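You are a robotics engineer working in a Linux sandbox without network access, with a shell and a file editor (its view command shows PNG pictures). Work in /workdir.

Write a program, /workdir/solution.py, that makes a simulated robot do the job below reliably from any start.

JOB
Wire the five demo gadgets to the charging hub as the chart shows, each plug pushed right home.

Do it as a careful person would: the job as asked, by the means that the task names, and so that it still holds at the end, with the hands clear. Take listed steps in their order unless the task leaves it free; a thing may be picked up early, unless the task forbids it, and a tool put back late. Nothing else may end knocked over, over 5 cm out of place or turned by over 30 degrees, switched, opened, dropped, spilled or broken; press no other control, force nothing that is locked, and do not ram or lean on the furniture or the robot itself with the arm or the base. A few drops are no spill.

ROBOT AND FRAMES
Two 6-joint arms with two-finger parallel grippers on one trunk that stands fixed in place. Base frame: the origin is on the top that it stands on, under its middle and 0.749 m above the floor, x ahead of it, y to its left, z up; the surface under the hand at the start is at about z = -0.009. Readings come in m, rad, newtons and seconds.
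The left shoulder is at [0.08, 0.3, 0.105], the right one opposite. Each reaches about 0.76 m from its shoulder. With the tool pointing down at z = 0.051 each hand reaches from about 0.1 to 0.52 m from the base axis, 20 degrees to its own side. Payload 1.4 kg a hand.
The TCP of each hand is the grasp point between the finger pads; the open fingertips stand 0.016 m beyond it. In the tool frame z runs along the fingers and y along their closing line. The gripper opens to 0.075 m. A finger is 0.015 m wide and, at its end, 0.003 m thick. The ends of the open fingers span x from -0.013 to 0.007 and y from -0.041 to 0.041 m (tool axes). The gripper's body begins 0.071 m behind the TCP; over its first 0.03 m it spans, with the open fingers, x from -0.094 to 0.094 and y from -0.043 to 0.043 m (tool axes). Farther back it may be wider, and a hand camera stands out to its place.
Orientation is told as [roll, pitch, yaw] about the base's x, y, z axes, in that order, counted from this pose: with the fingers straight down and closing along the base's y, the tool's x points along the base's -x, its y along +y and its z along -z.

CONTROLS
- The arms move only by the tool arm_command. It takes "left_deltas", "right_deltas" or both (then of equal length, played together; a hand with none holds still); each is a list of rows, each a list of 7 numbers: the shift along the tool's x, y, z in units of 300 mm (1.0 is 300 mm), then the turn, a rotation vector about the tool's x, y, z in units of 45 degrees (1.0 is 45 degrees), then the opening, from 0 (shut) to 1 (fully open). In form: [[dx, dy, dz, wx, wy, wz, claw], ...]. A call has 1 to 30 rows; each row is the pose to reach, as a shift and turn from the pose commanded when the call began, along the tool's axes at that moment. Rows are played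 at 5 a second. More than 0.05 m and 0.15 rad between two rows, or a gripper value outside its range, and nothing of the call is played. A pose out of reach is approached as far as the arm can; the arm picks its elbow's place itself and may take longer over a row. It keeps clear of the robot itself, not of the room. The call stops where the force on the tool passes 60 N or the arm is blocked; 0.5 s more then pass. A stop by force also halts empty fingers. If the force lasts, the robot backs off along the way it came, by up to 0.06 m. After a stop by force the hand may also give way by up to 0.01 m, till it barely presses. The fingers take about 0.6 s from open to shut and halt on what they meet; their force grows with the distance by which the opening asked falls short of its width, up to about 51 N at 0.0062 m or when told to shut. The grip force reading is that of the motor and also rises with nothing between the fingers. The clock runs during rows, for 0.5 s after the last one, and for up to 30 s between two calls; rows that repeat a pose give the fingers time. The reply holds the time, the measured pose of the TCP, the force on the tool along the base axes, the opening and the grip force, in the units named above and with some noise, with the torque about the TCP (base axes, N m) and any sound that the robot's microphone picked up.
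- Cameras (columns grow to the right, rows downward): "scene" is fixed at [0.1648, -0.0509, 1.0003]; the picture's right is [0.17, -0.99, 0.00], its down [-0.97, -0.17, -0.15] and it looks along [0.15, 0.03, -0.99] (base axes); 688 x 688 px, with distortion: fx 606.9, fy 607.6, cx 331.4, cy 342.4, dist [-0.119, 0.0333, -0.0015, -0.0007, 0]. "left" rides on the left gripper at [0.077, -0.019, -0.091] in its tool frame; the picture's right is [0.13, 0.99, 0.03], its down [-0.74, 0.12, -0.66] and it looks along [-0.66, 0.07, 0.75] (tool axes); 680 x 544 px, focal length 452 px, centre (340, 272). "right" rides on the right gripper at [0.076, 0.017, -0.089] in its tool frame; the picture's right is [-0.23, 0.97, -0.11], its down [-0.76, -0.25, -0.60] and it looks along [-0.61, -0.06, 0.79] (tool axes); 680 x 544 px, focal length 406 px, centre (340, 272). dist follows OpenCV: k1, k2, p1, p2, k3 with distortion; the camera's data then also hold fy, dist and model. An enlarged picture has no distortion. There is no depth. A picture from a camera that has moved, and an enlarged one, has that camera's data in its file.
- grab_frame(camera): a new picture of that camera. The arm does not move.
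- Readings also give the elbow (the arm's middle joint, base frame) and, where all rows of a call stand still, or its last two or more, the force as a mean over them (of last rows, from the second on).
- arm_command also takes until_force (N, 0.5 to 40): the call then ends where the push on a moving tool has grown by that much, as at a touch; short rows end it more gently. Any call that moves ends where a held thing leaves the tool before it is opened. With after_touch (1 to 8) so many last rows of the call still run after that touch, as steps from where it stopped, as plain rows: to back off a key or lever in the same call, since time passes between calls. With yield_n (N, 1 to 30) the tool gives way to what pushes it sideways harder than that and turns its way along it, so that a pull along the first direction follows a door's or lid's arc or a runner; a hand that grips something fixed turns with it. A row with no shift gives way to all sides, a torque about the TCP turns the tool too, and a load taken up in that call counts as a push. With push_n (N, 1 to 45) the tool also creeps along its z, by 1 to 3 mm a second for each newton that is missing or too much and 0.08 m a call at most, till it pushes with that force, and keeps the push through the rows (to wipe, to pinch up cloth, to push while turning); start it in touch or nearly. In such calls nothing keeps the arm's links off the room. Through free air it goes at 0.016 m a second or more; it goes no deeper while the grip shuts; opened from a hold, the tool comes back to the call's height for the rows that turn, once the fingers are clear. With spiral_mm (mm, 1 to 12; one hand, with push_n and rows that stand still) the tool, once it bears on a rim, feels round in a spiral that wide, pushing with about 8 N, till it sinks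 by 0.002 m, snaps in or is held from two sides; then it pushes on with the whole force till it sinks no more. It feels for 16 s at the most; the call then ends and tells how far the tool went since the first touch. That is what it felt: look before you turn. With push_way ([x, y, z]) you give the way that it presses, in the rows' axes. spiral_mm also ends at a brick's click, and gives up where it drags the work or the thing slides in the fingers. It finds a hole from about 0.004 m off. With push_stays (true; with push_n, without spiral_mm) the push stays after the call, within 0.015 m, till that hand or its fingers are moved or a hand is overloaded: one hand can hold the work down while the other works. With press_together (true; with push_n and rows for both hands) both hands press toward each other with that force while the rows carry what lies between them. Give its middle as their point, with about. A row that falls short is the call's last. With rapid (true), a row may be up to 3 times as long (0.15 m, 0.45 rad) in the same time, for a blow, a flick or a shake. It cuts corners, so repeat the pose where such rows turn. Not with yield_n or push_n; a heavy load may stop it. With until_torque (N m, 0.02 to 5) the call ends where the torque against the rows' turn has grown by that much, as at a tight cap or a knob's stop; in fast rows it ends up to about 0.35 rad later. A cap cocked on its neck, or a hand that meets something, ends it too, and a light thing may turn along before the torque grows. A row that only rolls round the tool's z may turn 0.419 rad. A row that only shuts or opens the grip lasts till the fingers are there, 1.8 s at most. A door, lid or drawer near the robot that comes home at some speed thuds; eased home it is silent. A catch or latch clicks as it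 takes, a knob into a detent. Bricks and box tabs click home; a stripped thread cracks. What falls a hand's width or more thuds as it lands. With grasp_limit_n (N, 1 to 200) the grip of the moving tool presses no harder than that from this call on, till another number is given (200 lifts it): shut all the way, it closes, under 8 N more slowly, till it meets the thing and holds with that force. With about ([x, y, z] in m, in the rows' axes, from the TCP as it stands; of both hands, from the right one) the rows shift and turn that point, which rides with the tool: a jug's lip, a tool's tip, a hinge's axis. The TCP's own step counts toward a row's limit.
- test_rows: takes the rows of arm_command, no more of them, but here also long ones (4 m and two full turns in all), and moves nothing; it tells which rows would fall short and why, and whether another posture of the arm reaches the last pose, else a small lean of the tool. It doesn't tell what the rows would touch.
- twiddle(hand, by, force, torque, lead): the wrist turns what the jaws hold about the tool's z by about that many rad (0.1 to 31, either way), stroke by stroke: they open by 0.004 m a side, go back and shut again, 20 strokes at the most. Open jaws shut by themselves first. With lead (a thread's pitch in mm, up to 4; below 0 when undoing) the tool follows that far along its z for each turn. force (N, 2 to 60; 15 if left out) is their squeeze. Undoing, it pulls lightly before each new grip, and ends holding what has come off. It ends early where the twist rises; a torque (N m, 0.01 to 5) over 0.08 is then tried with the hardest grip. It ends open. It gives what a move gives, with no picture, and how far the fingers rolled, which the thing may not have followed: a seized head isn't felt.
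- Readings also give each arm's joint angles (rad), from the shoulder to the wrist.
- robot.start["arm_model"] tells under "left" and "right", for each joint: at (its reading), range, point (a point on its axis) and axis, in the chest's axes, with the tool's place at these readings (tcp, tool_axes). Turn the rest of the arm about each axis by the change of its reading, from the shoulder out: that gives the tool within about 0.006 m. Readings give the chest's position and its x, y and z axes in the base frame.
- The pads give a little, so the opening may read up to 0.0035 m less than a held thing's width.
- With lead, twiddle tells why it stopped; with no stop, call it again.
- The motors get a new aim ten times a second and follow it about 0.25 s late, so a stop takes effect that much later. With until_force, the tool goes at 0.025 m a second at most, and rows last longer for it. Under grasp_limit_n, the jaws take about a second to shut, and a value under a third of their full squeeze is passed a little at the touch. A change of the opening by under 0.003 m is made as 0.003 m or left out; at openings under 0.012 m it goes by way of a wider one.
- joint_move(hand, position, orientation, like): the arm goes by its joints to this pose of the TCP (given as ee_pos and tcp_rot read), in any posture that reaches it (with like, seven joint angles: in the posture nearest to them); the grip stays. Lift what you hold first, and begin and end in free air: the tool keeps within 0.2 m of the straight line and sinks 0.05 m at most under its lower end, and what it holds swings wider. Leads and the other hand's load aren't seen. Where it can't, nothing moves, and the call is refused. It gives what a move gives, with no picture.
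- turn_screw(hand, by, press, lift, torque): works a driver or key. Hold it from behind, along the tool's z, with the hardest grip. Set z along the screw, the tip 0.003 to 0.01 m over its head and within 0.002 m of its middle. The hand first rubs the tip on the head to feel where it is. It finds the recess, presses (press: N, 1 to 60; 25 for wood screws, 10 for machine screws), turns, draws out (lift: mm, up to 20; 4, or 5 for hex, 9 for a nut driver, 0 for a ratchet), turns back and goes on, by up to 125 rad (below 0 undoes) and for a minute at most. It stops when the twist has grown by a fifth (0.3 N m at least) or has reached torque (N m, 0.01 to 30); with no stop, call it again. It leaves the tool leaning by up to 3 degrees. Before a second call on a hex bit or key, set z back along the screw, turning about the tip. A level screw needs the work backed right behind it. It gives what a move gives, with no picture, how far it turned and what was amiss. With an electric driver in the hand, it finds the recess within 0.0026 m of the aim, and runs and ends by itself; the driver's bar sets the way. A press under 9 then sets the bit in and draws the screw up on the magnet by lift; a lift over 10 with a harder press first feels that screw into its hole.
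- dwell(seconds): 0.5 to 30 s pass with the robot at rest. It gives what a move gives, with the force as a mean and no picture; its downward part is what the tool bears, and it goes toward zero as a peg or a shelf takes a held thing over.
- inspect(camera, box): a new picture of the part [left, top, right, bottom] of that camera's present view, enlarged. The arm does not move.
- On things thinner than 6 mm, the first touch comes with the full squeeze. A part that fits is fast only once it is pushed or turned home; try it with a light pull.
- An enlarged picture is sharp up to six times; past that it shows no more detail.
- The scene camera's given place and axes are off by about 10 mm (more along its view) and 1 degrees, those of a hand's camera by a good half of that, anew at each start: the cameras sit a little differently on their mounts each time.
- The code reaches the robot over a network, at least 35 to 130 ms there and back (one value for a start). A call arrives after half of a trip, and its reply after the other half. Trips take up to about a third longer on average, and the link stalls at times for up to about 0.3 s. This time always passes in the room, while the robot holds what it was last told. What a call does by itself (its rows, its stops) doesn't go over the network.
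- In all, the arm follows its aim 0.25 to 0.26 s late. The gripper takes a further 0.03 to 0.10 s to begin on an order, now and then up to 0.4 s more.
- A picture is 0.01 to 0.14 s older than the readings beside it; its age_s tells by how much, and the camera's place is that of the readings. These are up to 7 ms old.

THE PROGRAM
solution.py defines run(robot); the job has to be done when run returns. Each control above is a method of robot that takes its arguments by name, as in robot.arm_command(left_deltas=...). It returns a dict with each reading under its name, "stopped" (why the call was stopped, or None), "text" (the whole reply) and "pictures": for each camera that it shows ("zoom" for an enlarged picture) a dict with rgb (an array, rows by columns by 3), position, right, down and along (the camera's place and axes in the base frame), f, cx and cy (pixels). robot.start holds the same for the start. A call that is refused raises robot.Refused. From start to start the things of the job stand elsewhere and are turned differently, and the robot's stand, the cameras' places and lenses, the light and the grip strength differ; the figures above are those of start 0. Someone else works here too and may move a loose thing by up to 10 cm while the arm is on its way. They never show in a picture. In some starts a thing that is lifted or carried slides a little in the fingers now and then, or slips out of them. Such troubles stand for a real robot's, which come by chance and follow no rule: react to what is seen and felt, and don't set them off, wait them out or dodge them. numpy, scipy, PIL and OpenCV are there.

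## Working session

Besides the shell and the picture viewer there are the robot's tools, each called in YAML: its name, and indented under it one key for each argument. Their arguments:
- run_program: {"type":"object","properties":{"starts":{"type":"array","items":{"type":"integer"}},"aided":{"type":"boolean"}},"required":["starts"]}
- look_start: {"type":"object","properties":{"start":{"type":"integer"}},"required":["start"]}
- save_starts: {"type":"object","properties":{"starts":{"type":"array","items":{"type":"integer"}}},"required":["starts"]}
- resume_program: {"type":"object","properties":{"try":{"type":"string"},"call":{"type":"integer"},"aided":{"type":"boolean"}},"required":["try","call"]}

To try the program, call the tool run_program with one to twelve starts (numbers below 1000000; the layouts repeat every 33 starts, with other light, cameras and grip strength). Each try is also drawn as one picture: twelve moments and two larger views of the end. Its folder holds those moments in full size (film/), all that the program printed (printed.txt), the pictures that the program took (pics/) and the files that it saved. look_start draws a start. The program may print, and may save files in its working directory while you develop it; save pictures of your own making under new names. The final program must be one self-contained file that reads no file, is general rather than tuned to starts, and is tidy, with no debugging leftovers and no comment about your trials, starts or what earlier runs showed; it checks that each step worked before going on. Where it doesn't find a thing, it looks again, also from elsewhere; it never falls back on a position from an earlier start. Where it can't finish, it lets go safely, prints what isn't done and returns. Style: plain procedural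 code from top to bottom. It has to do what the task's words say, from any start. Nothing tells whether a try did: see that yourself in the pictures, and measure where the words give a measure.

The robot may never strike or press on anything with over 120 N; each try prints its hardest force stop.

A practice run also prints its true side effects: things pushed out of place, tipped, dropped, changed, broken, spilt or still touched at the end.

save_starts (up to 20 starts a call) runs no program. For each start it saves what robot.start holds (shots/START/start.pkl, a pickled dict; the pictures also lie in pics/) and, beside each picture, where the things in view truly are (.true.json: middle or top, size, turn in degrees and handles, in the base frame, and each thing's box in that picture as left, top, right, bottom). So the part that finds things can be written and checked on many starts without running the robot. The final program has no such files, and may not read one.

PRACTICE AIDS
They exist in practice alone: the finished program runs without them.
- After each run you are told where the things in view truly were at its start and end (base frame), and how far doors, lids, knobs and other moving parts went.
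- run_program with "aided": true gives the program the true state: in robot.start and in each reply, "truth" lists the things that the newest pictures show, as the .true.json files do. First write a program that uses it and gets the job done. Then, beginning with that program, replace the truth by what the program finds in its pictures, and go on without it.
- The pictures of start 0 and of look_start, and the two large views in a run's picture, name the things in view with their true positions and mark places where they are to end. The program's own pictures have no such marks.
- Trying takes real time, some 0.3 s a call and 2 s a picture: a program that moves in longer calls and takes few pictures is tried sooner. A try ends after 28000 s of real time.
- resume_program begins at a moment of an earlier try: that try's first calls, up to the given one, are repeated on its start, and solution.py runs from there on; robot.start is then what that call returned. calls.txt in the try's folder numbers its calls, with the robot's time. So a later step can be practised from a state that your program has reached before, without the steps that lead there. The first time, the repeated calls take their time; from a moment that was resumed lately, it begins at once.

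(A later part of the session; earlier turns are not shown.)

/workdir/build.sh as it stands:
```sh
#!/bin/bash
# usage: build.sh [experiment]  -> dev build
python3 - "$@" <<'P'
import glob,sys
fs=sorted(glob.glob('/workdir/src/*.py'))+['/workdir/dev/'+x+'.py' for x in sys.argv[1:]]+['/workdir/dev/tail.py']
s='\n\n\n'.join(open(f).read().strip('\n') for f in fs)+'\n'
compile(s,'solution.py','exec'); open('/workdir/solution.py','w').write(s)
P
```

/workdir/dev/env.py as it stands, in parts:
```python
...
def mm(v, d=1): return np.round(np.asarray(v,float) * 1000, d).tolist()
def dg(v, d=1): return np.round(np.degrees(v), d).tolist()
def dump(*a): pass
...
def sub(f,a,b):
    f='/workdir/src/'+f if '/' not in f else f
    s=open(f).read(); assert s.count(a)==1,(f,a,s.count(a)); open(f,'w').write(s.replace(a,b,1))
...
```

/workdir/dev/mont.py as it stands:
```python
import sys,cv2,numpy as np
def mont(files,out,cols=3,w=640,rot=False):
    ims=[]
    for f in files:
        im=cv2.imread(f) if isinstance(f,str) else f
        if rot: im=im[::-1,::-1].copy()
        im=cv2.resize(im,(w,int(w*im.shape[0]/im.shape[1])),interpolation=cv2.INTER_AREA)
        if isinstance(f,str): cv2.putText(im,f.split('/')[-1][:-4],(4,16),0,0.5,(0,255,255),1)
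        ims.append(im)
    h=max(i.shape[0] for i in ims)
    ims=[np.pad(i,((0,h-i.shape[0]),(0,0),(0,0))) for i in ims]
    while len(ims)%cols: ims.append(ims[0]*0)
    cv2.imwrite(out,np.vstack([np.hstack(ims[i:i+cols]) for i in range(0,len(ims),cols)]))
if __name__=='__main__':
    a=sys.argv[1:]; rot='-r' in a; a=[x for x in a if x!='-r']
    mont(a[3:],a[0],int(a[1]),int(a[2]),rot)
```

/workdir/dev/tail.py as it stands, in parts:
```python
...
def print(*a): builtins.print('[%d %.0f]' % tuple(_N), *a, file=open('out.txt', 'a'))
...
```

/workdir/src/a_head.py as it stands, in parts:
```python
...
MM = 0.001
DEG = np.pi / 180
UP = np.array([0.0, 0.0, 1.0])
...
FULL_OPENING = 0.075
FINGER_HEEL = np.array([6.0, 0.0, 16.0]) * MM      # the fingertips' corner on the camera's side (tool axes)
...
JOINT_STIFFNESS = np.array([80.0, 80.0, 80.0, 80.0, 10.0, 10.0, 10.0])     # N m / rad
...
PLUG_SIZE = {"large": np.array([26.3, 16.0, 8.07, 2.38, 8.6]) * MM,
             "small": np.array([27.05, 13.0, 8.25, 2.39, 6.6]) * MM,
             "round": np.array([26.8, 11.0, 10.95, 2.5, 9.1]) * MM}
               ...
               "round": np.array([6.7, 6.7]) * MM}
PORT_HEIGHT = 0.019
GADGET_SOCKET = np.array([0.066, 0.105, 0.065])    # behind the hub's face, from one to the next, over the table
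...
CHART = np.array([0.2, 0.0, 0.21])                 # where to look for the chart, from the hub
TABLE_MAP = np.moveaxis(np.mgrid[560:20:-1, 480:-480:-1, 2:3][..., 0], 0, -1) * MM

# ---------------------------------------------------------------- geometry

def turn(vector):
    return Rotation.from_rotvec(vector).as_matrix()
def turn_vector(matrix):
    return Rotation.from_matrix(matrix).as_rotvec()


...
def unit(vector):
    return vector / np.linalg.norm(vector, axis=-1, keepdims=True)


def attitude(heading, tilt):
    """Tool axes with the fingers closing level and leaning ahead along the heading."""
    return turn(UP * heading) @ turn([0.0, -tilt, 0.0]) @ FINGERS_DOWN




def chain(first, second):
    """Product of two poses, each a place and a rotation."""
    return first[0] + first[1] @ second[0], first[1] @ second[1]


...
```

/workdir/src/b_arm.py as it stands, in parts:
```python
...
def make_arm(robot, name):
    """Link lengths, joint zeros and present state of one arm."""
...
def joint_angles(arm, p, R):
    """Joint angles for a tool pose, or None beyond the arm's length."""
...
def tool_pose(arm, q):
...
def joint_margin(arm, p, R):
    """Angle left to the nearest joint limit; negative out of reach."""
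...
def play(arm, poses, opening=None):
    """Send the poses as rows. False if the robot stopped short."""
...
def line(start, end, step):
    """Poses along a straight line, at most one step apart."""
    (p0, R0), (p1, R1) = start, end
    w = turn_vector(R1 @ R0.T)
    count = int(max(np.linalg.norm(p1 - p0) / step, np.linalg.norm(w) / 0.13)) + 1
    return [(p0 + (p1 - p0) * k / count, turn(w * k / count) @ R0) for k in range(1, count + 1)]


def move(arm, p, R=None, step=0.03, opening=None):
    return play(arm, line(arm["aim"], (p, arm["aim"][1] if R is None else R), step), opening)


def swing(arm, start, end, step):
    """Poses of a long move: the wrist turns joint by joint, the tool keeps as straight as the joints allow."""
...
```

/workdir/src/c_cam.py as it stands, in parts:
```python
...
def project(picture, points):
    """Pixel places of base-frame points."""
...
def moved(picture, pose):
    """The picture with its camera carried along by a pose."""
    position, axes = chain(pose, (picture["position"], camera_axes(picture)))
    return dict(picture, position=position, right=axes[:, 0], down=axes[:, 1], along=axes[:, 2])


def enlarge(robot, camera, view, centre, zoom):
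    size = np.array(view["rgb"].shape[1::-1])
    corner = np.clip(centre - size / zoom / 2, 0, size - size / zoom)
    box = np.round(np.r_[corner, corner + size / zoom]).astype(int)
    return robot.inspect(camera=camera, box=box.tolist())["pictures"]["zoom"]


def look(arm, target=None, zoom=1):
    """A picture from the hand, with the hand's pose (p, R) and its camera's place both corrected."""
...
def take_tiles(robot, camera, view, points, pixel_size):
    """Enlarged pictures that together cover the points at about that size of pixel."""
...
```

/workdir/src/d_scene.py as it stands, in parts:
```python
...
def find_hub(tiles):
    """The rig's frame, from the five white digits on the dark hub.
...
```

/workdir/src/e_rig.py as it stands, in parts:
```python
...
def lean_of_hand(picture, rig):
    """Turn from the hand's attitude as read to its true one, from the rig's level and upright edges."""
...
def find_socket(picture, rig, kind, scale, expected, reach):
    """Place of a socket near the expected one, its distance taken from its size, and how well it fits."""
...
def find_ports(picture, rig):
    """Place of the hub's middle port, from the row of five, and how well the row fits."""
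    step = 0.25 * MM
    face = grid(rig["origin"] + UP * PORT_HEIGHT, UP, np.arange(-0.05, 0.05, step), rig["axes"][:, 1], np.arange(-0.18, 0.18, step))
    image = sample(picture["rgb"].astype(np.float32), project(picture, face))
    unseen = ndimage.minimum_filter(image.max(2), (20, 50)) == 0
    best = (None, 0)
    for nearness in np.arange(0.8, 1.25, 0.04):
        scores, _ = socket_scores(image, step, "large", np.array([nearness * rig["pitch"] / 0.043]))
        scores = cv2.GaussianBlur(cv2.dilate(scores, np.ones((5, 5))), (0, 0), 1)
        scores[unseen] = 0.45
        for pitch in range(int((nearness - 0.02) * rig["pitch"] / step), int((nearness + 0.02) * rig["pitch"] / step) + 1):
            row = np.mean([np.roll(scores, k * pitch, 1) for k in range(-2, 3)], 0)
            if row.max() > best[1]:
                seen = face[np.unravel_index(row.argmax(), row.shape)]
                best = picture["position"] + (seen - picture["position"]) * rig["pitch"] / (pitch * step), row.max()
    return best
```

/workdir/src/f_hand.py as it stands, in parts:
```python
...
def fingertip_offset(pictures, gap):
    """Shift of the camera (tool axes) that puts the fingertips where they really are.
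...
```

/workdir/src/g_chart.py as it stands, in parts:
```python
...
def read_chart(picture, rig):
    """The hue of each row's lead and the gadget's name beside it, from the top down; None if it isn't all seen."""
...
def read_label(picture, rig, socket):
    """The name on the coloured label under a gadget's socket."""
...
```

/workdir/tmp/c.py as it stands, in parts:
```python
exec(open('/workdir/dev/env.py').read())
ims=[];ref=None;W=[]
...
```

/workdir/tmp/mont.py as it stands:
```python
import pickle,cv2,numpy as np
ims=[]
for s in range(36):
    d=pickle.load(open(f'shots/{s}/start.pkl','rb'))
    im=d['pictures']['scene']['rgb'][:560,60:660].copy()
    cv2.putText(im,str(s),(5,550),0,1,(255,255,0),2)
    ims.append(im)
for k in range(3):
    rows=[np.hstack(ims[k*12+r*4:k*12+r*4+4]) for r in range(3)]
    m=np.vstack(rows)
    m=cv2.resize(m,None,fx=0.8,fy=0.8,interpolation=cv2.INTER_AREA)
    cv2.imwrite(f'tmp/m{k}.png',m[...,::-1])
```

View /workdir/tmp/a.png

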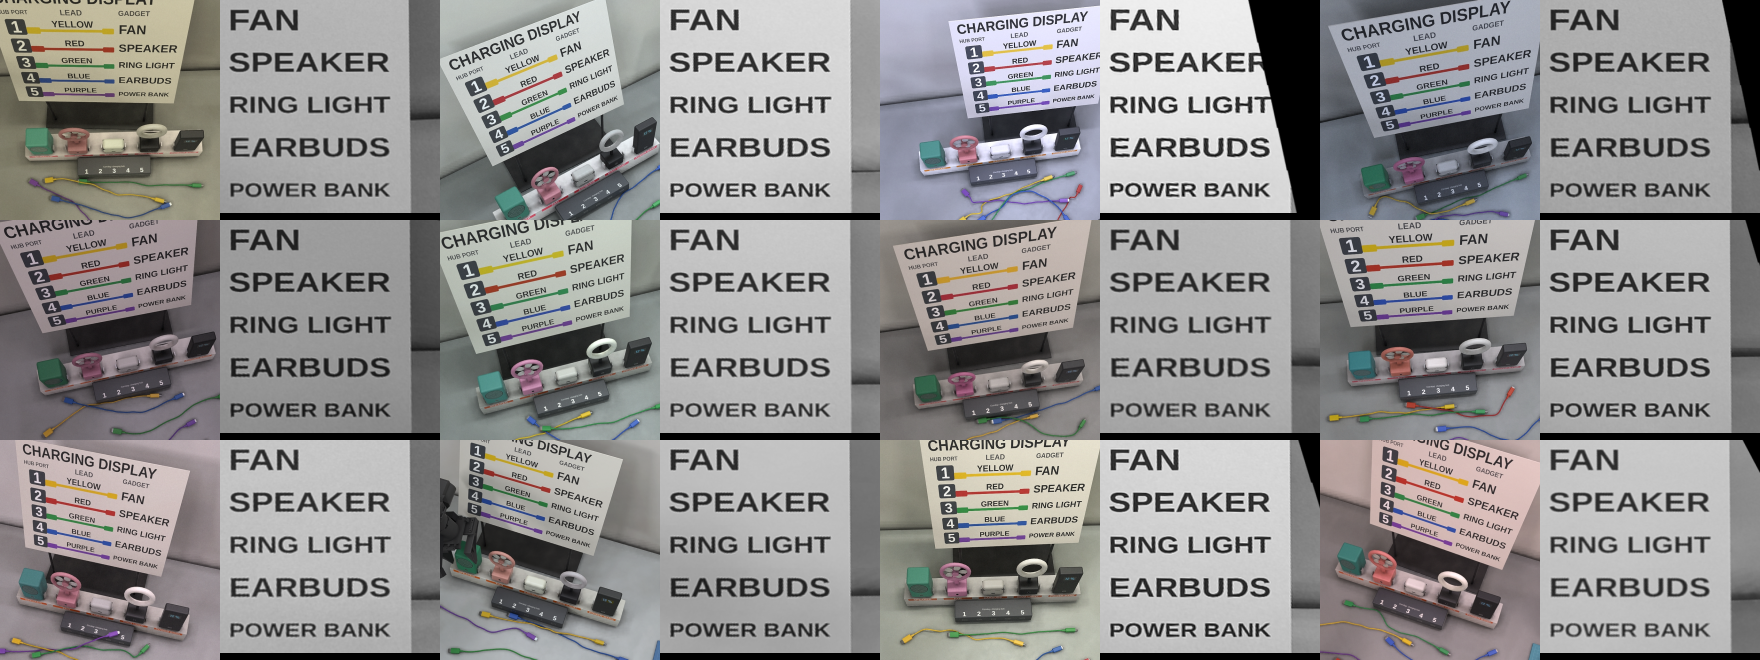

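```bash
cd /workdir && cat > src/h_motion.py <<'E'
# ---------------------------------------------------------------- moving about

def obstacles(world, arm):
    """Boxes to keep the hand out of, each a pose with its lowest and highest corner."""
    base = UP * world["table"], np.diag([1.0, arm["side"], 1.0])
    boxes = [(base, *box) for box in STAND_BOXES]
    if "rig" in world:
        rig = world["rig"]
        frame, half = (rig["origin"], rig["axes"]), 2.6 * rig["pitch"]
        boxes += [(frame, *box) for box in RIG_BOXES + [([0, -half, -1], [0.06, half, HUB_HEIGHT])]]
        for job in world["jobs"]:
            if job["done"]:
                boxes.append((frame, job["socket"] - [0.04, 0.008, 1], job["socket"] + [0, 0.008, 0.005]))
    return boxes


def clearance(world, arm, poses, gap):
    """For each pose, the least distance between the hand and the obstacles."""
    p, R = map(np.array, zip(*poses))
    eye = arm["camera"]["position"] + arm["camera shift"] - 0.012 * arm["camera"]["along"]
    finger = FINGER_BALLS + [0, gap / 2, 0, 0]
    balls = np.vstack([finger, finger * [1, -1, 1, 1], HAND_BALLS, np.r_[eye, 0.018], np.r_[arm["wrist"], 0.04]])
    centres = p[:, None] + balls[:, :3] @ R.transpose(0, 2, 1)
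    outward = unit((centres[:, -1:] - arm["base"]) * [1, 1, 0])
    motor, forearm = centres[:, -1:] + 0.065 * outward + 0.02 * UP, centres[:, -1:] - 0.08 * outward + 0.08 * UP
    centres, radii = np.hstack([centres, motor, forearm]), np.r_[balls[:, 3], 0.045, 0.04]
    least = np.full(len(p), np.inf)
    for (origin, axes), low, high in obstacles(world, arm):
        local = (centres - origin) @ axes
        beyond = np.maximum(low - local, local - high)
        distance = np.linalg.norm(np.maximum(beyond, 0), axis=2) + np.minimum(beyond.max(2), 0)
        least = np.minimum(least, (distance - radii).min(1))
    return least


def raised(pose):
    return np.maximum(pose[0], [-np.inf, -np.inf, CARRY_HEIGHT]), pose[1]


def travel(world, arm, goal, opening=None):
    """Rise, cross to above the goal by a way that keeps the hand clear, and come down."""
    start, end = raised(arm["aim"]), raised(goal)
    middle = np.array([0.24, 0.1 * arm["side"], 0.0])
    inward = [(p + np.clip(middle - p, -0.06, 0.06) * [1, 1, 0], R) for p, R in (start, end)]
    routes = []
    for stops in ([], inward[:1], inward[1:], inward, [(p + 0.04 * UP, R) for p, R in inward]):
        points = [start] + stops + [end]
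        poses = [pose for a, b in zip(points, points[1:]) for pose in swing(arm, a, b, 0.035)]
        if min(joint_margin(arm, *pose) for pose in poses) > 0 or not stops:
            tight = np.maximum(0.03 - clearance(world, arm, poses, arm["gap"]), 0)
            routes.append((tight.max() + 0.002 * len(stops), poses))
    if min(r[0] for r in routes) > 0.025: print("TIGHT ROUTE", mm([r[0] for r in routes]))  # DEV
    across = min(routes, key=lambda route: route[0])[1]
    return play(arm, line(arm["aim"], start, 0.025) + across + line(end, goal, 0.02), opening)


def park(world, arm):
    """Take the hand out to its own side, clear of the table and of the view from above."""
    goal = np.array([0.17, 0.5 * arm["side"], 0.15]), attitude(0.5 * arm["side"], 0.2)
    for _ in range(3):
        if np.linalg.norm(arm["p"] - goal[0]) > 0.03:
            travel(world, arm, goal)
            if np.linalg.norm(arm["p"] - goal[0]) > 0.015: print("PARK OFF", mm(arm["p"] - goal[0]))  # DEV
            if np.linalg.norm(arm["p"] - goal[0]) > 0.03:
                arm["aim"] = arm["p"], arm["R"]


def place_of(arm, point):
    return arm["p"] + arm["R"] @ point


def run_up(arm, pose, point, way, stations):
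    """Bring a point of the tool in along a line (stations in mm), making up for the arm's lag on the way."""
    p, R = pose
    lag = np.zeros(3)
    move(arm, p + way * stations[0] * MM, R, 0.01)
    log = []  # DEV
    for k, station in enumerate(stations[1:]):
        move(arm, p + way * station * MM + lag, R, 0.004)
        error = p + way * station * MM + R @ point - place_of(arm, point)
        lag += error * (0.7 if k else 1)
        log.append(mm(-error))  # DEV
    print("  run", *log)  # DEV


def feel(arm, point, way, reach):
    """Go on along the way until the point stays behind its aim."""
    start, (p, R) = place_of(arm, point), arm["aim"]
    log = []  # DEV
    for distance in np.arange(1.5 * MM, reach + 0.5 * MM, 1.5 * MM):
        move(arm, p + way * distance, R)
        log.append(mm(place_of(arm, point) - start))  # DEV
        if distance - (place_of(arm, point) - start) @ way > 1.4 * MM:
            break
    print("  feel", *log)  # DEV


def press(arm, pose, point, forces):
    """Wind up the joints' springs so that a point of the tool, held at this pose, pushes with these forces."""
    q = joint_angles(arm, *pose)
    places = np.array([chain(tool_pose(arm, q + change), (point, np.eye(3)))[0] for change in 1e-5 * np.eye(8, 7)])
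    levers = (places[:7] - places[7]) / 1e-5
    poses = [arm["aim"]]
    for force in forces:
        poses += line(poses[-1], tool_pose(arm, q + levers @ force / JOINT_STIFFNESS), 0.02)
    return play(arm, poses[1:])
E
cat > src/i_survey.py <<'E'
# ---------------------------------------------------------------- taking stock

def calibrate_hand(world, arm):
    """Find where the fingertips really are in the hand camera's view."""
    pictures = []
    for x, y in ((0.19, 0.14), (0.19, 0.08), (0.22, 0.18), (0.16, 0.12)):
        travel(world, arm, (np.array([x, y * arm["side"], 0.11]), attitude(-90 * DEG * arm["side"], 5 * DEG)), 0.04)
        pictures.append(look(arm, place_of(arm, FINGER_HEEL), 1.8))
        dump("fingers", pictures[-1])  # DEV
        shift = fingertip_offset(pictures[-2:], arm["gap"]) if len(pictures) > 1 else None
        if shift is not None:
            arm["camera shift"] = shift
            return True
    return False


def take_lean(arm, rig):
    """Correct the hand's attitude by the rig's edges, and return the picture of them."""
    arm["lean"] = np.eye(3)
    picture = look(arm)
    rotation = lean_of_hand(picture, rig)
    arm["lean"] = picture["R"].T @ rotation @ picture["R"]
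    print("  lean", dg(turn_vector(rotation)))  # DEV
    return moved(picture, (picture["p"] - rotation @ picture["p"], rotation))


def face_rig(world, arm, place, tilt):
    """Go to about this place in the rig's frame, looking into the sockets."""
    rig = world["rig"]
    for aside in np.arange(0, 0.2, 0.01) * arm["side"]:
        pose = chain((rig["origin"], rig["axes"]), (np.add(place, [0, aside, 0]), attitude(-aside / 0.25, tilt)))
        if joint_margin(arm, *pose) > 0.15:
            break
    travel(world, arm, pose, 0.04)


def inspect_gadget(arm, rig, expected):
    """Place and kind of the socket near the expected place, and the name under it; None if there is none."""
    picture = look(arm, expected - 0.012 * UP, 2.8)
    found = {kind: find_socket(picture, rig, kind, 1, expected, 0.016) for kind in ("small", "round")}
    kind = max(found, key=lambda kind: found[kind][1])
    sight, inward = found[kind][0] - picture["position"], rig["axes"][:, 0]
    socket = picture["position"] + sight * ((expected - picture["position"]) @ inward) / (sight @ inward)
    name = read_label(picture, rig, socket)
    print("  gadget", kind, [round(found[k][1], 2) for k in found], mm((found[kind][0] - expected) @ inward), mm((socket - expected) @ rig["axes"])[1:], name is not None)  # DEV
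    dump("gadget", (picture, rig, expected))  # DEV
    return None if found[kind][1] < 0.65 or name is None else {"socket": socket, "kind": kind, "name": name}


def survey(world, arm, attempt):
    """Find the hub as this arm reckons places, and the three gadgets on its side."""
    rig, side = world["rig"], int(arm["side"])
    face_rig(world, arm, [-0.085 + 0.01 * attempt, (0.04 + 0.02 * attempt) * side, 0.105], 33 * DEG)
    port, score = find_ports(take_lean(arm, rig), rig)
    print("ports", arm["name"], mm((port - UP * PORT_HEIGHT - rig["origin"]) @ rig["axes"]), round(score, 2))  # DEV
    if score < 0.5:
        return False
    face_rig(world, arm, [-0.05, (GADGET_SOCKET[1] - 0.015 * attempt) * side, 0.125], 48 * DEG)
    take_lean(arm, rig)
    for miscount in (0, 1, -1):
        origin = port + rig["axes"] @ [0, miscount * rig["pitch"], -PORT_HEIGHT]
        for k in (side, 2 * side, 0):
            gadget = inspect_gadget(arm, rig, origin + rig["axes"] @ (GADGET_SOCKET * [1, k, 1]))
            if gadget is None:
                break
            world["gadgets"][k] = dict(gadget, socket=(gadget["socket"] - origin) @ rig["axes"])
        else:
            arm["origin"] = origin
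            return True
    return False


def find_chart(world):
    """Read the chart from above or, where that view cuts it off, with a hand's camera."""
    rig, view = world["rig"], world["view"]
    middle = rig["origin"] + rig["axes"] @ CHART
    for zoom in (1.4, 1.05):
        chart = read_chart(enlarge(world["robot"], "scene", view, project(view, middle), zoom), rig)
        if chart and not world.get("nochart"): return chart  # DEV
        if chart and not world.get("nochart"):
            return chart
    for aside, tilt in ((0, 64), (-0.08, 70), (0.08, 58)):
        for arm in world["arms"]:
            p = np.array([0.25, 0.16 * arm["side"], 0.3])
            heading = np.arctan2(middle[1] + aside - p[1], middle[0] - p[0])
            travel(world, arm, (p, attitude(heading, tilt * DEG)), FULL_OPENING)
            chart = read_chart(look(arm), rig)
            print("chart by hand", arm["name"], chart is not None)  # DEV
            park(world, arm)
            if chart:
                return chart
    return None


def list_jobs(world, hues, names):
    """One job for each plug: the lead's hue, the kind of plug and its socket in the rig's frame."""
    gadgets = list(world["gadgets"].values())
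    likeness = names @ np.array([gadget["name"] for gadget in gadgets]).T
    rows, chosen = optimize.linear_sum_assignment(-likeness)
    print("names", np.round(hues), [list(world["gadgets"])[k] for k in chosen], np.round(likeness[rows, chosen], 2), round(np.sort(likeness.ravel())[-6], 2))  # DEV
    if np.sort(likeness[rows, chosen])[1] < 0.5:
        return []
    jobs = []
    for row, k in zip(rows, chosen):
        port = np.array([0, (2 - row) * world["rig"]["pitch"], PORT_HEIGHT])
        for end, kind, socket in (("hub", "large", port), ("gadget", gadgets[k]["kind"], gadgets[k]["socket"])):
            jobs.append({"name": f"the {end} end of lead {row + 1}", "lead": row, "hue": hues[row], "kind": kind,
                         "socket": socket, "done": False, "turns": 0, "misses": []})
    return jobs


def take_stock(world):
    """Find the hub, the gadgets and what the chart asks for. Returns what could not be found, if anything."""
    for arm in world["arms"]:
        move(arm, np.array([0.25, arm["p"][1], 0.17]), attitude(0, 15 * DEG))
        park(world, arm)
    for pixel_size in (0.7 * MM, 0.5 * MM):
        rig = find_hub(take_tiles(world["robot"], "scene", world["view"], TABLE_MAP[:320:10, 150:-150:10], pixel_size))
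        if rig:
            break
    else:
        return "the hub"
    world["rig"] = rig
    print("rig", mm(rig["origin"]), dg(rig["heading"]), mm(rig["pitch"], 2))  # DEV
    world["scale"]["large"] = rig["pitch"] / PORT_PITCH
    for arm in world["arms"]:
        if not calibrate_hand(world, arm):
            return f"the {arm['name']} hand's fingertips"
        if not any(survey(world, arm, attempt) for attempt in range(4)):
            return "the sockets"
        park(world, arm)
    chart = find_chart(world)
    world["shift"] = np.mean([arm["origin"] for arm in world["arms"]], 0) - rig["origin"]
    rig["origin"] = rig["origin"] + world["shift"]
    world["table"] = rig["origin"][2]
    world["jobs"] = list_jobs(world, *chart) if chart else []
    return None if world["jobs"] else "the chart's gadgets"
E
python3 - <<'E'
exec(open('/workdir/dev/env.py').read())
sub('a_head.py','PORT_HEIGHT = 0.019','PORT_PITCH = 0.043\nPORT_HEIGHT = 0.019\nHUB_HEIGHT = 0.036')
sub('e_rig.py','rig["pitch"] / 0.043','rig["pitch"] / PORT_PITCH')
sub('a_head.py','''

# ---------------------------------------------------------------- geometry''','''CARRY_HEIGHT = 0.095

# The hand as balls (tool x, y, z and radius), and what it has to keep out of as boxes (lowest and highest corner).
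FINGER_BALLS = np.array([[5, 1.5, 15, 2], [-6, 1.5, 15, 2], [3, 3, 2, 3], [-18, 3, 2, 3], [2, 4, -10, 4],
                         [-28, 4, -10, 4], [0, 6, -24, 7], [-40, 6, -24, 7], [-3, 9, -38, 9], [-53, 9, -38, 9],
                         [-6, 13, -58, 13], [-80, 13, -58, 13]]) * MM
HAND_BALLS = np.array([[x, y, -88, 18] for x in (-78, -44, -10) for y in (-28, 28)]
                      + [[30, 0, -100, 18], [60, 0, -105, 18], [-44, 0, -120, 40]]) * MM
STAND_BOXES = [([-0.02, -0.02, -1], [0.02, 0.02, 1]), ([-0.045, -0.045, -1], [0.05, 0.045, 0.04]),    # camera pole
               ([-1, 0.19, -1], [0.105, 0.41, 0.02]), ([-1, 0.25, -1], [0.11, 0.35, 0.15]),           # own base
               ([-1, -0.41, -1], [0.105, -0.19, 0.02]), ([-1, -1, -1], [0.11, -0.22, 0.45])]          # other arm
RIG_BOXES = [([0.058, -0.27, -1], [1, 0.27, 0.05]), ([0.064, -0.25, -1], [1, 0.25, 0.19]),             # riser, gadgets
             ([0.16, -0.36, -1], [1, 0.36, 1])]                                                        # chart


# ---------------------------------------------------------------- geometry''')
sub('i_survey.py','''        if chart and not world.get("nochart"): return chart  # DEV
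        if chart and not world.get("nochart"):
''','''        if world.get("nochart"): print("scene chart", chart is not None); chart = None  # DEV
        if chart:
''')
E
cat > dev/e16.py <<'E'
def run(robot):
    world = {"robot": robot, "arms": [make_arm(robot, name) for name in ("left", "right")], "view": robot.start["pictures"]["scene"],
             "table": 0.0, "scale": dict.fromkeys(PLUG_SIZE, 1.0), "gadgets": {}, "jobs": [], "nochart": 1}
    print('missing', take_stock(world))
    dump('world', {k: v for k, v in world.items()})
    T=robot.truth
    print('table', [t['foot_top_z'][0] for t in T.values() if 'foot_top_z' in t], mm(world['table']), {n.split()[1]:t['size'] for n,t in T.items() if 'plug' in n})
E
./build.sh e16
```

```text
(no output)
```

run_program:
  starts: [0,2,17,25,27,31]
  aided: true

```text
start 0: the program ran to its end; ended at 62 s after 38 calls; force stops 0; side effects: none; picture: runs/021_start0/film.png
truly, at the start (base frame, m): yellow lead middle [0.343, 0.026, -0.004]; yellow large plug middle [0.343, 0.194, -0.005], turned 17.0 degrees; yellow round plug middle [0.333, -0.146, -0.003], turned 174.0 degrees; red lead middle [0.172, 0.006, -0.007]; red large plug middle [0.109, 0.152, -0.005], turned 47.0 degrees; red small plug middle [0.19, -0.16, -0.005], turned -168.0 degrees; green lead middle [0.374, -0.079, -0.007]; green large plug middle [0.354, 0.091, -0.005], turned 7.0 degrees; green round plug middle [0.394, -0.25, -0.003], turned -173.0 degrees; blue lead middle [0.279, -0.005, -0.006]; blue large plug middle [0.289, 0.164, -0.005], turned -5.0 degrees; blue small plug middle [0.318, -0.164, -0.005], turned -151.0 degrees; purple lead middle [0.266, 0.082, -0.007]; purple large plug middle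 [0.328, 0.239, -0.005], turned -20.0 degrees; purple small plug middle [0.198, -0.073, -0.005], turned 154.0 degrees; camera module middle [0.477, -0.416, 0.006], turned -80.0 degrees
truly, at the end (base frame, m): yellow lead middle [0.343, 0.026, -0.004]; yellow large plug middle [0.343, 0.194, -0.005], turned 17.0 degrees; yellow round plug middle [0.333, -0.146, -0.003], turned 174.0 degrees; red lead middle [0.172, 0.006, -0.007]; red large plug middle [0.109, 0.152, -0.005], turned 47.0 degrees; red small plug middle [0.19, -0.16, -0.005], turned -168.0 degrees; green lead middle [0.374, -0.079, -0.007]; green large plug middle [0.354, 0.091, -0.005], turned 7.0 degrees; green round plug middle [0.394, -0.25, -0.003], turned -173.0 degrees; blue lead middle [0.279, -0.005, -0.006]; blue large plug middle [0.289, 0.164, -0.005], turned -5.0 degrees; blue small plug middle [0.318, -0.164, -0.005], turned -151.0 degrees; purple lead middle [0.266, 0.082, -0.007]; purple large plug middle [0.328, 0.239, -0.005], turned -20.0 degrees; purple small plug middle [0.198, -0.073, -0.005], turned 154.0 degrees; front cover middle [0.349, -0.452, 0.001], turned -104.0 degrees
Traceback (most recent call last):
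  File "solution.py", line 1023, in run
    try: _run(_Spy(robot))
         ~~~~^^^^^^^^^^^^^
  File "solution.py", line 995, in run
    dump('world', {k: v for k, v in world.items()})
    ~~~~^^^^^^^^^^^^^^^^^^^^^^^^^^^^^^^^^^^^^^^^^^^
  File "solution.py", line 1005, in dump
    def dump(name, x): pickle.dump(x, open('%04d_%s.pkl' % (_N[0], name), 'wb'))
                       ~~~~~~~~~~~^^^^^^^^^^^^^^^^^^^^^^^^^^^^^^^^^^^^^^^^^^^^^^
_pickle.PicklingError: Can't pickle <class '<run_path>._Spy'>: import of module '<run_path>' failed

start 2: the program ran to its end; ended at 54 s after 36 calls; force stops 0; side effects: none; picture: runs/021_start2/film.png
truly, at the start (base frame, m): yellow lead middle [0.332, -0.041, -0.004]; yellow large plug middle [0.357, 0.099, -0.003], turned 26.0 degrees; yellow round plug middle [0.23, -0.163, -0.002], turned 160.0 degrees; red lead middle [0.149, -0.093, -0.005]; red large plug middle [0.138, 0.067, -0.003], turned 24.0 degrees; red small plug middle [0.175, -0.239, -0.003], turned -124.0 degrees; green lead middle [0.317, -0.11, -0.003]; green large plug middle [0.342, 0.02, -0.003], turned 16.0 degrees; green round plug middle [0.284, -0.263, -0.002], turned 177.0 degrees; blue lead middle [0.349, -0.198, -0.005]; blue large plug middle [0.271, -0.052, -0.003], turned 33.0 degrees; blue small plug middle [0.371, -0.363, -0.003], turned 177.0 degrees; purple lead middle [0.192, -0.019, -0.003]; purple large plug middle [0.292, 0.113, -0.003], turned -45.0 degrees; purple small plug middle [0.17, -0.175, -0.003], turned -166.0 degrees; wiring chart middle [0.62, -0.149, 0.206], turned -97.0 degrees
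truly, at the end (base frame, m): yellow lead middle [0.332, -0.041, -0.004]; yellow large plug middle [0.357, 0.099, -0.003], turned 26.0 degrees; yellow round plug middle [0.23, -0.163, -0.002], turned 160.0 degrees; red lead middle [0.149, -0.093, -0.005]; red large plug middle [0.138, 0.067, -0.003], turned 24.0 degrees; red small plug middle [0.175, -0.239, -0.003], turned -124.0 degrees; green lead middle [0.317, -0.11, -0.003]; green large plug middle [0.342, 0.02, -0.003], turned 16.0 degrees; green round plug middle [0.284, -0.263, -0.002], turned 177.0 degrees; blue lead middle [0.349, -0.198, -0.005]; blue large plug middle [0.271, -0.052, -0.003], turned 33.0 degrees; blue small plug middle [0.371, -0.363, -0.003], turned 177.0 degrees; purple lead middle [0.192, -0.019, -0.003]; purple large plug middle [0.292, 0.113, -0.003], turned -45.0 degrees; purple small plug middle [0.17, -0.175, -0.003], turned -166.0 degrees; front cover middle [0.26, -0.56, 0.002], turned -96.0 degrees
Traceback (most recent call last):
  File "solution.py", line 1023, in run
    try: _run(_Spy(robot))
         ~~~~^^^^^^^^^^^^^
  File "solution.py", line 995, in run
    dump('world', {k: v for k, v in world.items()})
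    ~~~~^^^^^^^^^^^^^^^^^^^^^^^^^^^^^^^^^^^^^^^^^^^
  File "solution.py", line 1005, in dump
    def dump(name, x): pickle.dump(x, open('%04d_%s.pkl' % (_N[0], name), 'wb'))
                       ~~~~~~~~~~~^^^^^^^^^^^^^^^^^^^^^^^^^^^^^^^^^^^^^^^^^^^^^^
_pickle.PicklingError: Can't pickle <class '<run_path>._Spy'>: import of module '<run_path>' failed

start 17: the program ran to its end; ended at 53 s after 36 calls; force stops 0; side effects: none; picture: runs/021_start17/film.png
truly, at the start (base frame, m): yellow lead middle [0.26, 0.015, 0.002]; yellow large plug middle [0.341, 0.167, 0.002], turned -28.0 degrees; yellow round plug middle [0.175, -0.133, 0.004], turned 149.0 degrees; red lead middle [0.14, 0.057, 0.0]; red large plug middle [0.206, 0.194, 0.002], turned -46.0 degrees; red small plug middle [0.186, -0.08, 0.002], turned -166.0 degrees; green lead middle [0.297, -0.139, 0.0]; green large plug middle [0.33, 0.029, 0.002], turned -12.0 degrees; green round plug middle [0.26, -0.306, 0.003], turned 165.0 degrees; blue lead middle [0.225, -0.054, 0.002]; blue large plug middle [0.255, 0.109, 0.002], turned -21.0 degrees; blue small plug middle [0.263, -0.212, 0.002], turned -163.0 degrees; purple lead middle [0.293, 0.031, 0.001]; purple large plug middle [0.27, 0.174, 0.002], turned 60.0 degrees; purple small plug middle [0.351, -0.102, 0.003], turned -158.0 degrees; camera module middle [0.316, -0.458, 0.012], turned -101.0 degrees
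truly, at the end (base frame, m): yellow lead middle [0.26, 0.015, 0.002]; yellow large plug middle [0.341, 0.167, 0.002], turned -28.0 degrees; yellow round plug middle [0.175, -0.133, 0.004], turned 149.0 degrees; red lead middle [0.14, 0.057, 0.0]; red large plug middle [0.206, 0.194, 0.002], turned -46.0 degrees; red small plug middle [0.186, -0.08, 0.002], turned -166.0 degrees; green lead middle [0.297, -0.139, 0.0]; green large plug middle [0.33, 0.029, 0.002], turned -12.0 degrees; green round plug middle [0.26, -0.306, 0.003], turned 165.0 degrees; blue lead middle [0.225, -0.054, 0.002]; blue large plug middle [0.255, 0.109, 0.002], turned -21.0 degrees; blue small plug middle [0.263, -0.212, 0.002], turned -163.0 degrees; purple lead middle [0.293, 0.031, 0.001]; purple large plug middle [0.27, 0.174, 0.002], turned 60.0 degrees; purple small plug middle [0.351, -0.102, 0.003], turned -158.0 degrees; front cover middle [0.222, -0.46, 0.008], turned -87.0 degrees
Traceback (most recent call last):
  File "solution.py", line 1023, in run
    try: _run(_Spy(robot))
         ~~~~^^^^^^^^^^^^^
  File "solution.py", line 995, in run
    dump('world', {k: v for k, v in world.items()})
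    ~~~~^^^^^^^^^^^^^^^^^^^^^^^^^^^^^^^^^^^^^^^^^^^
  File "solution.py", line 1005, in dump
    def dump(name, x): pickle.dump(x, open('%04d_%s.pkl' % (_N[0], name), 'wb'))
                       ~~~~~~~~~~~^^^^^^^^^^^^^^^^^^^^^^^^^^^^^^^^^^^^^^^^^^^^^^
_pickle.PicklingError: Can't pickle <class '<run_path>._Spy'>: import of module '<run_path>' failed

start 25: the program ran to its end; ended at 70 s after 47 calls; force stops 0; side effects: none; picture: runs/021_start25/film.png
truly, at the start (base frame, m): yellow lead middle [0.335, 0.101, -0.004]; yellow large plug middle [0.385, 0.264, -0.003], turned -17.0 degrees; yellow round plug middle [0.285, -0.065, -0.001], turned 163.0 degrees; red lead middle [0.178, 0.084, -0.005]; red large plug middle [0.12, 0.242, -0.003], turned 18.0 degrees; red small plug middle [0.187, -0.081, -0.003], turned 164.0 degrees; green lead middle [0.354, 0.035, -0.002]; green large plug middle [0.341, 0.201, -0.002], turned 11.0 degrees; green round plug middle [0.356, -0.122, 0.0], turned -135.0 degrees; blue lead middle [0.241, 0.05, -0.005]; blue large plug middle [0.247, 0.22, -0.003], turned -3.0 degrees; blue small plug middle [0.236, -0.118, -0.003], turned 165.0 degrees; purple lead middle [0.362, 0.138, 0.003]; purple large plug middle [0.354, 0.307, -0.003], turned -2.0 degrees; purple small plug middle [0.391, -0.026, 0.032], turned -166.0 degrees; phone battery middle [0.27, -0.515, 0.008], turned -104.0 degrees
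truly, at the end (base frame, m): yellow lead middle [0.335, 0.101, -0.004]; yellow large plug middle [0.385, 0.264, -0.003], turned -17.0 degrees; yellow round plug middle [0.285, -0.065, -0.001], turned 163.0 degrees; red lead middle [0.178, 0.084, -0.005]; red large plug middle [0.12, 0.242, -0.003], turned 18.0 degrees; red small plug middle [0.187, -0.081, -0.003], turned 164.0 degrees; green lead middle [0.354, 0.035, -0.002]; green large plug middle [0.341, 0.201, -0.002], turned 11.0 degrees; green round plug middle [0.356, -0.122, 0.0], turned -135.0 degrees; blue lead middle [0.241, 0.05, -0.005]; blue large plug middle [0.247, 0.22, -0.003], turned -3.0 degrees; blue small plug middle [0.236, -0.118, -0.003], turned 165.0 degrees; purple lead middle [0.362, 0.138, 0.003]; purple large plug middle [0.354, 0.307, -0.003], turned -2.0 degrees; purple small plug middle [0.391, -0.026, 0.032], turned -166.0 degrees; chassis middle [0.157, -0.496, 0.004], turned -88.0 degrees
Traceback (most recent call last):
  File "solution.py", line 1023, in run
    try: _run(_Spy(robot))
         ~~~~^^^^^^^^^^^^^
  File "solution.py", line 995, in run
    dump('world', {k: v for k, v in world.items()})
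    ~~~~^^^^^^^^^^^^^^^^^^^^^^^^^^^^^^^^^^^^^^^^^^^
  File "solution.py", line 1005, in dump
    def dump(name, x): pickle.dump(x, open('%04d_%s.pkl' % (_N[0], name), 'wb'))
                       ~~~~~~~~~~~^^^^^^^^^^^^^^^^^^^^^^^^^^^^^^^^^^^^^^^^^^^^^^
_pickle.PicklingError: Can't pickle <class '<run_path>._Spy'>: import of module '<run_path>' failed

start 27: the program ran to its end; ended at 60 s after 41 calls; force stops 0; side effects: none; picture: runs/021_start27/film.png
truly, at the start (base frame, m): yellow lead middle [0.293, -0.038, -0.003]; yellow large plug middle [0.281, 0.132, -0.003], turned 4.0 degrees; yellow round plug middle [0.3, -0.21, -0.001], turned 179.0 degrees; red lead middle [0.103, -0.017, -0.004]; red large plug middle [0.076, 0.15, -0.003], turned 2.0 degrees; red small plug middle [0.149, -0.178, -0.002], turned -178.0 degrees; green lead middle [0.184, 0.014, -0.004]; green large plug middle [0.147, 0.177, -0.003], turned 15.0 degrees; green round plug middle [0.182, -0.156, -0.001], turned 173.0 degrees; blue lead middle [0.285, -0.118, -0.004]; blue large plug middle [0.301, 0.052, -0.003], turned -2.0 degrees; blue small plug middle [0.269, -0.287, -0.002], turned 177.0 degrees; purple lead middle [0.253, 0.148, -0.004]; purple large plug middle [0.279, 0.313, -0.003], turned -18.0 degrees; purple small plug middle [0.257, -0.014, -0.002], turned 166.0 degrees; wiring chart middle [0.549, 0.078, 0.207], turned -92.0 degrees
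truly, at the end (base frame, m): yellow lead middle [0.293, -0.038, -0.003]; yellow large plug middle [0.281, 0.132, -0.003], turned 4.0 degrees; yellow round plug middle [0.3, -0.21, -0.001], turned 179.0 degrees; red lead middle [0.103, -0.017, -0.004]; red large plug middle [0.076, 0.15, -0.003], turned 2.0 degrees; red small plug middle [0.149, -0.178, -0.002], turned -178.0 degrees; green lead middle [0.184, 0.014, -0.004]; green large plug middle [0.147, 0.177, -0.003], turned 15.0 degrees; green round plug middle [0.182, -0.156, -0.001], turned 173.0 degrees; blue lead middle [0.285, -0.118, -0.004]; blue large plug middle [0.301, 0.052, -0.003], turned -2.0 degrees; blue small plug middle [0.269, -0.287, -0.002], turned 177.0 degrees; purple lead middle [0.253, 0.148, -0.004]; purple large plug middle [0.279, 0.313, -0.003], turned -18.0 degrees; purple small plug middle [0.257, -0.014, -0.002], turned 166.0 degrees; chassis middle [0.195, -0.551, 0.004], turned -86.0 degrees
Traceback (most recent call last):
  File "solution.py", line 1023, in run
    try: _run(_Spy(robot))
         ~~~~^^^^^^^^^^^^^
  File "solution.py", line 995, in run
    dump('world', {k: v for k, v in world.items()})
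    ~~~~^^^^^^^^^^^^^^^^^^^^^^^^^^^^^^^^^^^^^^^^^^^
  File "solution.py", line 1005, in dump
    def dump(name, x): pickle.dump(x, open('%04d_%s.pkl' % (_N[0], name), 'wb'))
                       ~~~~~~~~~~~^^^^^^^^^^^^^^^^^^^^^^^^^^^^^^^^^^^^^^^^^^^^^^
_pickle.PicklingError: Can't pickle <class '<run_path>._Spy'>: import of module '<run_path>' failed

start 31: the program ran to its end; ended at 98 s after 59 calls; force stops 0; side effects: none; picture: runs/021_start31/film.png
truly, at the start (base frame, m): yellow lead middle [0.312, 0.208, -0.006]; yellow large plug middle [0.275, 0.372, -0.004], turned 3.0 degrees; yellow round plug middle [0.316, 0.037, -0.002], turned 168.0 degrees; red lead middle [0.172, 0.044, -0.006]; red large plug middle [0.194, 0.207, -0.004], turned -14.0 degrees; red small plug middle [0.233, -0.093, -0.004], turned -126.0 degrees; green lead middle [0.355, 0.089, -0.005]; green large plug middle [0.38, 0.251, -0.004], turned -1.0 degrees; green round plug middle [0.321, -0.077, -0.002], turned 167.0 degrees; blue lead middle [0.284, -0.073, -0.006]; blue large plug middle [0.301, 0.086, -0.004], turned -28.0 degrees; blue small plug middle [0.36, -0.214, -0.004], turned -139.0 degrees; purple lead middle [0.212, 0.15, -0.006]; purple large plug middle [0.202, 0.319, -0.004], turned 6.0 degrees; purple small plug middle [0.214, -0.018, -0.004], turned -169.0 degrees; camera module middle [0.388, -0.364, 0.007], turned -92.0 degrees
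truly, at the end (base frame, m): yellow lead middle [0.312, 0.208, -0.006]; yellow large plug middle [0.275, 0.372, -0.004], turned 3.0 degrees; yellow round plug middle [0.316, 0.037, -0.002], turned 168.0 degrees; red lead middle [0.172, 0.044, -0.006]; red large plug middle [0.194, 0.207, -0.004], turned -14.0 degrees; red small plug middle [0.233, -0.093, -0.004], turned -126.0 degrees; green lead middle [0.355, 0.089, -0.005]; green large plug middle [0.38, 0.251, -0.004], turned -1.0 degrees; green round plug middle [0.321, -0.077, -0.002], turned 167.0 degrees; blue lead middle [0.284, -0.073, -0.006]; blue large plug middle [0.301, 0.086, -0.004], turned -28.0 degrees; blue small plug middle [0.36, -0.214, -0.004], turned -139.0 degrees; purple lead middle [0.212, 0.15, -0.006]; purple large plug middle [0.202, 0.319, -0.004], turned 6.0 degrees; purple small plug middle [0.214, -0.018, -0.004], turned -169.0 degrees; chassis middle [0.251, -0.483, 0.003], turned -80.0 degrees
Traceback (most recent call last):
  File "solution.py", line 1023, in run
    try: _run(_Spy(robot))
         ~~~~^^^^^^^^^^^^^
  File "solution.py", line 995, in run
    dump('world', {k: v for k, v in world.items()})
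    ~~~~^^^^^^^^^^^^^^^^^^^^^^^^^^^^^^^^^^^^^^^^^^^
  File "solution.py", line 1005, in dump
    def dump(name, x): pickle.dump(x, open('%04d_%s.pkl' % (_N[0], name), 'wb'))
                       ~~~~~~~~~~~^^^^^^^^^^^^^^^^^^^^^^^^^^^^^^^^^^^^^^^^^^^^^^
_pickle.PicklingError: Can't pickle <class '<run_path>._Spy'>: import of module '<run_path>' failed
```

```bash
cd /workdir && for s in 0 2 17 25 27 31; do echo == $s; grep '^\[' runs/021_start$s/out.txt | grep -v Traceback | cut -d' ' -f3- | tr -d ','; done
```

```text
== 0
rig [375.1 -9.0 -4.0] 12.5 40.98
tips [[6.0 17.6 10.2] [6.0 -21.0 10.4]] 1.1013 [7.1 -0.2 -4.8]
  lean [0.9 0.5 2.5]
ports left [10.5 3.1 -2.9] 0.81
  lean [0.7 0.9 2.2]
  gadget round [np.float32(0.38) np.float32(0.91)] 0.6 [0.3 2.3] True
  gadget small [np.float32(1.0) np.float32(0.21)] 4.3 [-0.5 2.0] True
  gadget small [np.float32(1.0) np.float32(0.42)] 1.2 [0.6 2.1] True
tips [[6.0 -16.4 9.5] [6.0 23.8 9.3]] 1.0551 [3.8 -3.0 1.1]
  lean [-2.9 0.3 3.7]
ports right [12.9 11.9 -4.0] 0.91
  lean [-3.1 0.0 2.5]
  gadget round [np.float32(0.39) np.float32(0.91)] -7.8 [-3.9 2.6] True
  gadget small [np.float32(1.0) np.float32(0.23)] -10.2 [-7.0 2.3] True
  gadget small [np.float32(1.0) np.float32(0.45)] -3.8 [-2.4 2.2] True
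scene chart True
scene chart False
chart by hand left False
chart by hand right True
names [  53.    9.  136. -134.  -87.] [1 2 -1 0 -2] [-0.18  0.98  0.89  0.96  0.97] 0.22
missing None
== 2
rig [382.6 -128.4 -4.0] -4.3 40.21
tips [[6.0 20.3 14.1] [6.0 -26.1 14.6]] 0.9134 [-5.9 3.8 10.6]
  lean [0.7 0.7 0.7]
ports left [-1.3 -0.8 -0.4] 0.97
  lean [0.6 0.8 0.0]
  gadget round [np.float32(0.41) np.float32(0.92)] 16.4 [-0.3 0.5] True
  gadget small [np.float32(1.0) np.float32(0.24)] 5.5 [-2.4 0.7] True
  gadget small [np.float32(1.0) np.float32(0.35)] 0.9 [1.1 0.8] True
tips [[6.0 -18.0 2.1] [6.0 19.3 2.4]] 1.1381 [9.6 1.6 1.0]
  lean [-1.4 0.3 -0.6]
ports right [-2.7 5.2 -0.2] 0.97
  lean [-0.5 1.0 -0.2]
  gadget round [np.float32(0.35) np.float32(0.91)] 13.0 [0.6 0.6] True
  gadget small [np.float32(1.0) np.float32(0.21)] -2.0 [0.5 0.9] True
  gadget small [np.float32(1.0) np.float32(0.36)] -0.3 [0.2 0.9] True
scene chart True
scene chart True
chart by hand left True
names [  45.   -3.  131. -138.  -94.] [1 2 -1 0 -2] [0.87 0.97 0.82 0.95 0.93] 0.26
missing None
== 17
rig [398.6 -29.9 -4.0] -9.3 43.27
tips [[6.0 17.9 8.4] [6.0 -21.3 8.1]] 1.0848 [6.5 0.7 -0.8]
  lean [4.4 0.5 -1.1]
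ports left [-14.7 -17.5 3.8] 0.94
  lean [4.7 1.0 -0.3]
  gadget round [np.float32(0.42) np.float32(0.91)] 19.2 [1.4 3.3] True
  gadget small [np.float32(1.0) np.float32(0.27)] -3.5 [2.3 4.1] True
  gadget small [np.float32(1.0) np.float32(0.41)] -4.0 [0.6 3.9] True
tips [[6.0 -20.1 8.1] [6.0 18.8 9.0]] 1.0922 [6.6 2.2 -1.6]
  lean [-3.3 1.1 3.4]
ports right [-18.5 -2.3 3.0] 0.91
  lean [-3.6 1.5 2.7]
  gadget round [np.float32(0.35) np.float32(0.92)] 20.0 [-2.6 1.9] True
  gadget small [np.float32(1.0) np.float32(0.24)] -4.1 [-5.6 2.5] True
  gadget small [np.float32(1.0) np.float32(0.42)] -2.2 [-0.6 2.5] True
scene chart False
scene chart False
chart by hand left True
names [  49.    5.  138. -135.  -90.] [1 2 -1 0 -2] [0.21 0.97 0.85 0.97 0.89] 0.25
missing None
== 25
rig [390.0 33.2 -4.0] -13.2 40.39
tips [[6.0 16.9 2.6] [6.0 -23.4 3.2]] 1.0574 [3.7 2.2 7.8]
  lean [-4.2 -4.0 -0.5]
ports left [11.0 12.4 -13.3] 0.77
  lean [-2.9 -5.0 -0.5]
  gadget round [np.float32(0.18) np.float32(0.91)] -11.0 [-6.2 -4.7] True
  gadget small [np.float32(1.0) np.float32(0.27)] 2.8 [-6.8 -5.3] True
  gadget small [np.float32(1.0) np.float32(0.36)] -0.2 [-6.2 -5.4] False
  gadget round [np.float32(0.31) np.float32(0.33)] 51.3 [-3.7 -0.9] False
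  gadget small [np.float32(0.33) np.float32(0.27)] 63.7 [-5.2 3.0] False
  lean [-3.7 -4.2 0.3]
ports left [9.0 10.1 -14.5] 0.83
  lean [-3.1 -4.8 -0.4]
  gadget round [np.float32(0.19) np.float32(0.92)] -9.1 [-2.5 -2.6] True
  gadget small [np.float32(1.0) np.float32(0.28)] 4.1 [-4.0 -3.2] True
  gadget small [np.float32(1.0) np.float32(0.36)] 2.0 [-1.7 -3.2] True
tips [[6.0 -27.4 21.2] [6.0 21.0 20.3]] 0.8794 [-8.7 1.6 8.9]
  lean [-0.7 -0.7 -1.9]
ports right [-0.5 -1.8 0.1] 0.69
  lean [0.2 -0.6 -0.6]
  gadget round [np.float32(0.36) np.float32(0.91)] -13.8 [-0.6 0.4] True
  gadget small [np.float32(1.0) np.float32(0.22)] -1.4 [-1.0 -0.2] True
  gadget small [np.float32(1.0) np.float32(0.38)] -1.6 [0.3 -0.3] True
scene chart True
scene chart True
chart by hand left False
chart by hand right True
names [  50.    6.  135. -136.  -89.] [1 2 -1 0 -2] [0.97 0.97 0.92 0.95 0.97] 0.26
missing None
== 27
rig [311.2 20.1 -4.0] -0.6 41.1
tips [[6.0 15.6 2.0] [6.0 -23.3 2.3]] 1.0877 [6.8 2.6 5.5]
  lean [2.4 0.1 0.1]
ports left [-3.2 -11.4 -1.5] 0.77
  lean [2.3 0.2 0.1]
  gadget round [np.float32(0.4) np.float32(0.92)] 17.6 [1.1 1.8] True
  gadget small [np.float32(1.0) np.float32(0.22)] 7.0 [1.2 2.2] True
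  gadget small [np.float32(1.0) np.float32(0.45)] -0.5 [1.0 2.2] True
tips [[6.0 -24.8 26.7] [6.0 20.8 26.0]] 0.9301 [-4.8 0.5 -2.3]
  lean [-1.6 -1.5 1.5]
ports right [0.5 -3.2 -2.8] 0.82
  lean [-1.8 -1.2 1.3]
  gadget round [np.float32(0.37) np.float32(0.9)] 13.5 [-0.3 -0.4] True
  gadget small [np.float32(1.0) np.float32(0.25)] -3.1 [-0.8 -0.1] True
  gadget small [np.float32(1.0) np.float32(0.44)] -2.1 [-0.1 -0.1] True
scene chart True
scene chart True
chart by hand left True
names [  50.    8.  138. -133.  -89.] [1 2 -1 0 -2] [0.95 0.97 0.93 0.98 0.94] 0.25
missing None
== 31
rig [411.2 70.1 -4.0] -1.5 42.61
tips [[6.0 21.8 7.8] [6.0 -19.4 8.0]] 1.0324 [2.5 -1.7 4.8]
  lean [2.7 -0.9 -0.9]
ports left [-18.2 -10.2 -6.0] 0.87
  lean [2.7 -0.4 -0.0]
  gadget round [np.float32(0.43) np.float32(0.92)] -11.5 [-0.2 3.2] True
  gadget small [np.float32(1.0) np.float32(0.2)] -2.3 [0.0 2.6] True
  gadget small [np.float32(1.0) np.float32(0.38)] -2.8 [-0.5 2.7] False
  gadget small [np.float32(0.35) np.float32(0.23)] 31.7 [-3.2 4.8] False
  gadget small [np.float32(0.38) np.float32(0.28)] 14.5 [2.9 4.9] False
  lean [2.6 -1.3 -0.5]
ports left [-17.3 -12.0 -5.7] 0.77
  lean [2.8 -0.5 0.0]
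  gadget round [np.float32(0.42) np.float32(0.92)] -12.1 [1.8 2.3] True
  gadget small [np.float32(1.0) np.float32(0.21)] -3.7 [2.6 1.8] True
  gadget small [np.float32(1.0) np.float32(0.39)] -3.3 [0.8 1.7] True
tips [[6.0 -18.4 13.5] [6.0 20.0 12.9]] 1.1051 [7.8 1.3 -8.2]
  lean [0.3 -2.3 1.7]
ports right [-10.4 -19.2 -8.6] 0.92
  lean [0.1 -2.4 1.2]
  gadget round [np.float32(0.32) np.float32(0.91)] -16.0 [0.7 -1.7] True
  gadget small [np.float32(1.0) np.float32(0.23)] -7.0 [-1.0 -2.3] True
  gadget small [np.float32(1.0) np.float32(0.37)] -6.0 [2.7 -2.3] True
scene chart True
scene chart True
chart by hand left False
chart by hand right False
chart by hand left False
chart by hand right False
chart by hand left False
chart by hand right True
names [  59.   -1.  134. -140.  -92.] [1 2 -1 0 -2] [0.67 0.98 0.93 0.9  0.94] 0.23
missing None
```

```bash
cd /workdir && python3 - <<'E'
exec(open('/workdir/dev/env.py').read())
import re
fs=[]
for s in (0,17,25,31):
    for l in open(f'runs/021_start{s}/out.txt'):
        if 'by hand' in l or ('False' in l and '1.0' in l): fs+=glob.glob(f'runs/021_start{s}/pics/%03d_*.png'%int(l[1:].split()[0]))
mont(fs[:12],'tmp/a.png',6,300,True)
E
```

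```text
(no output)
```

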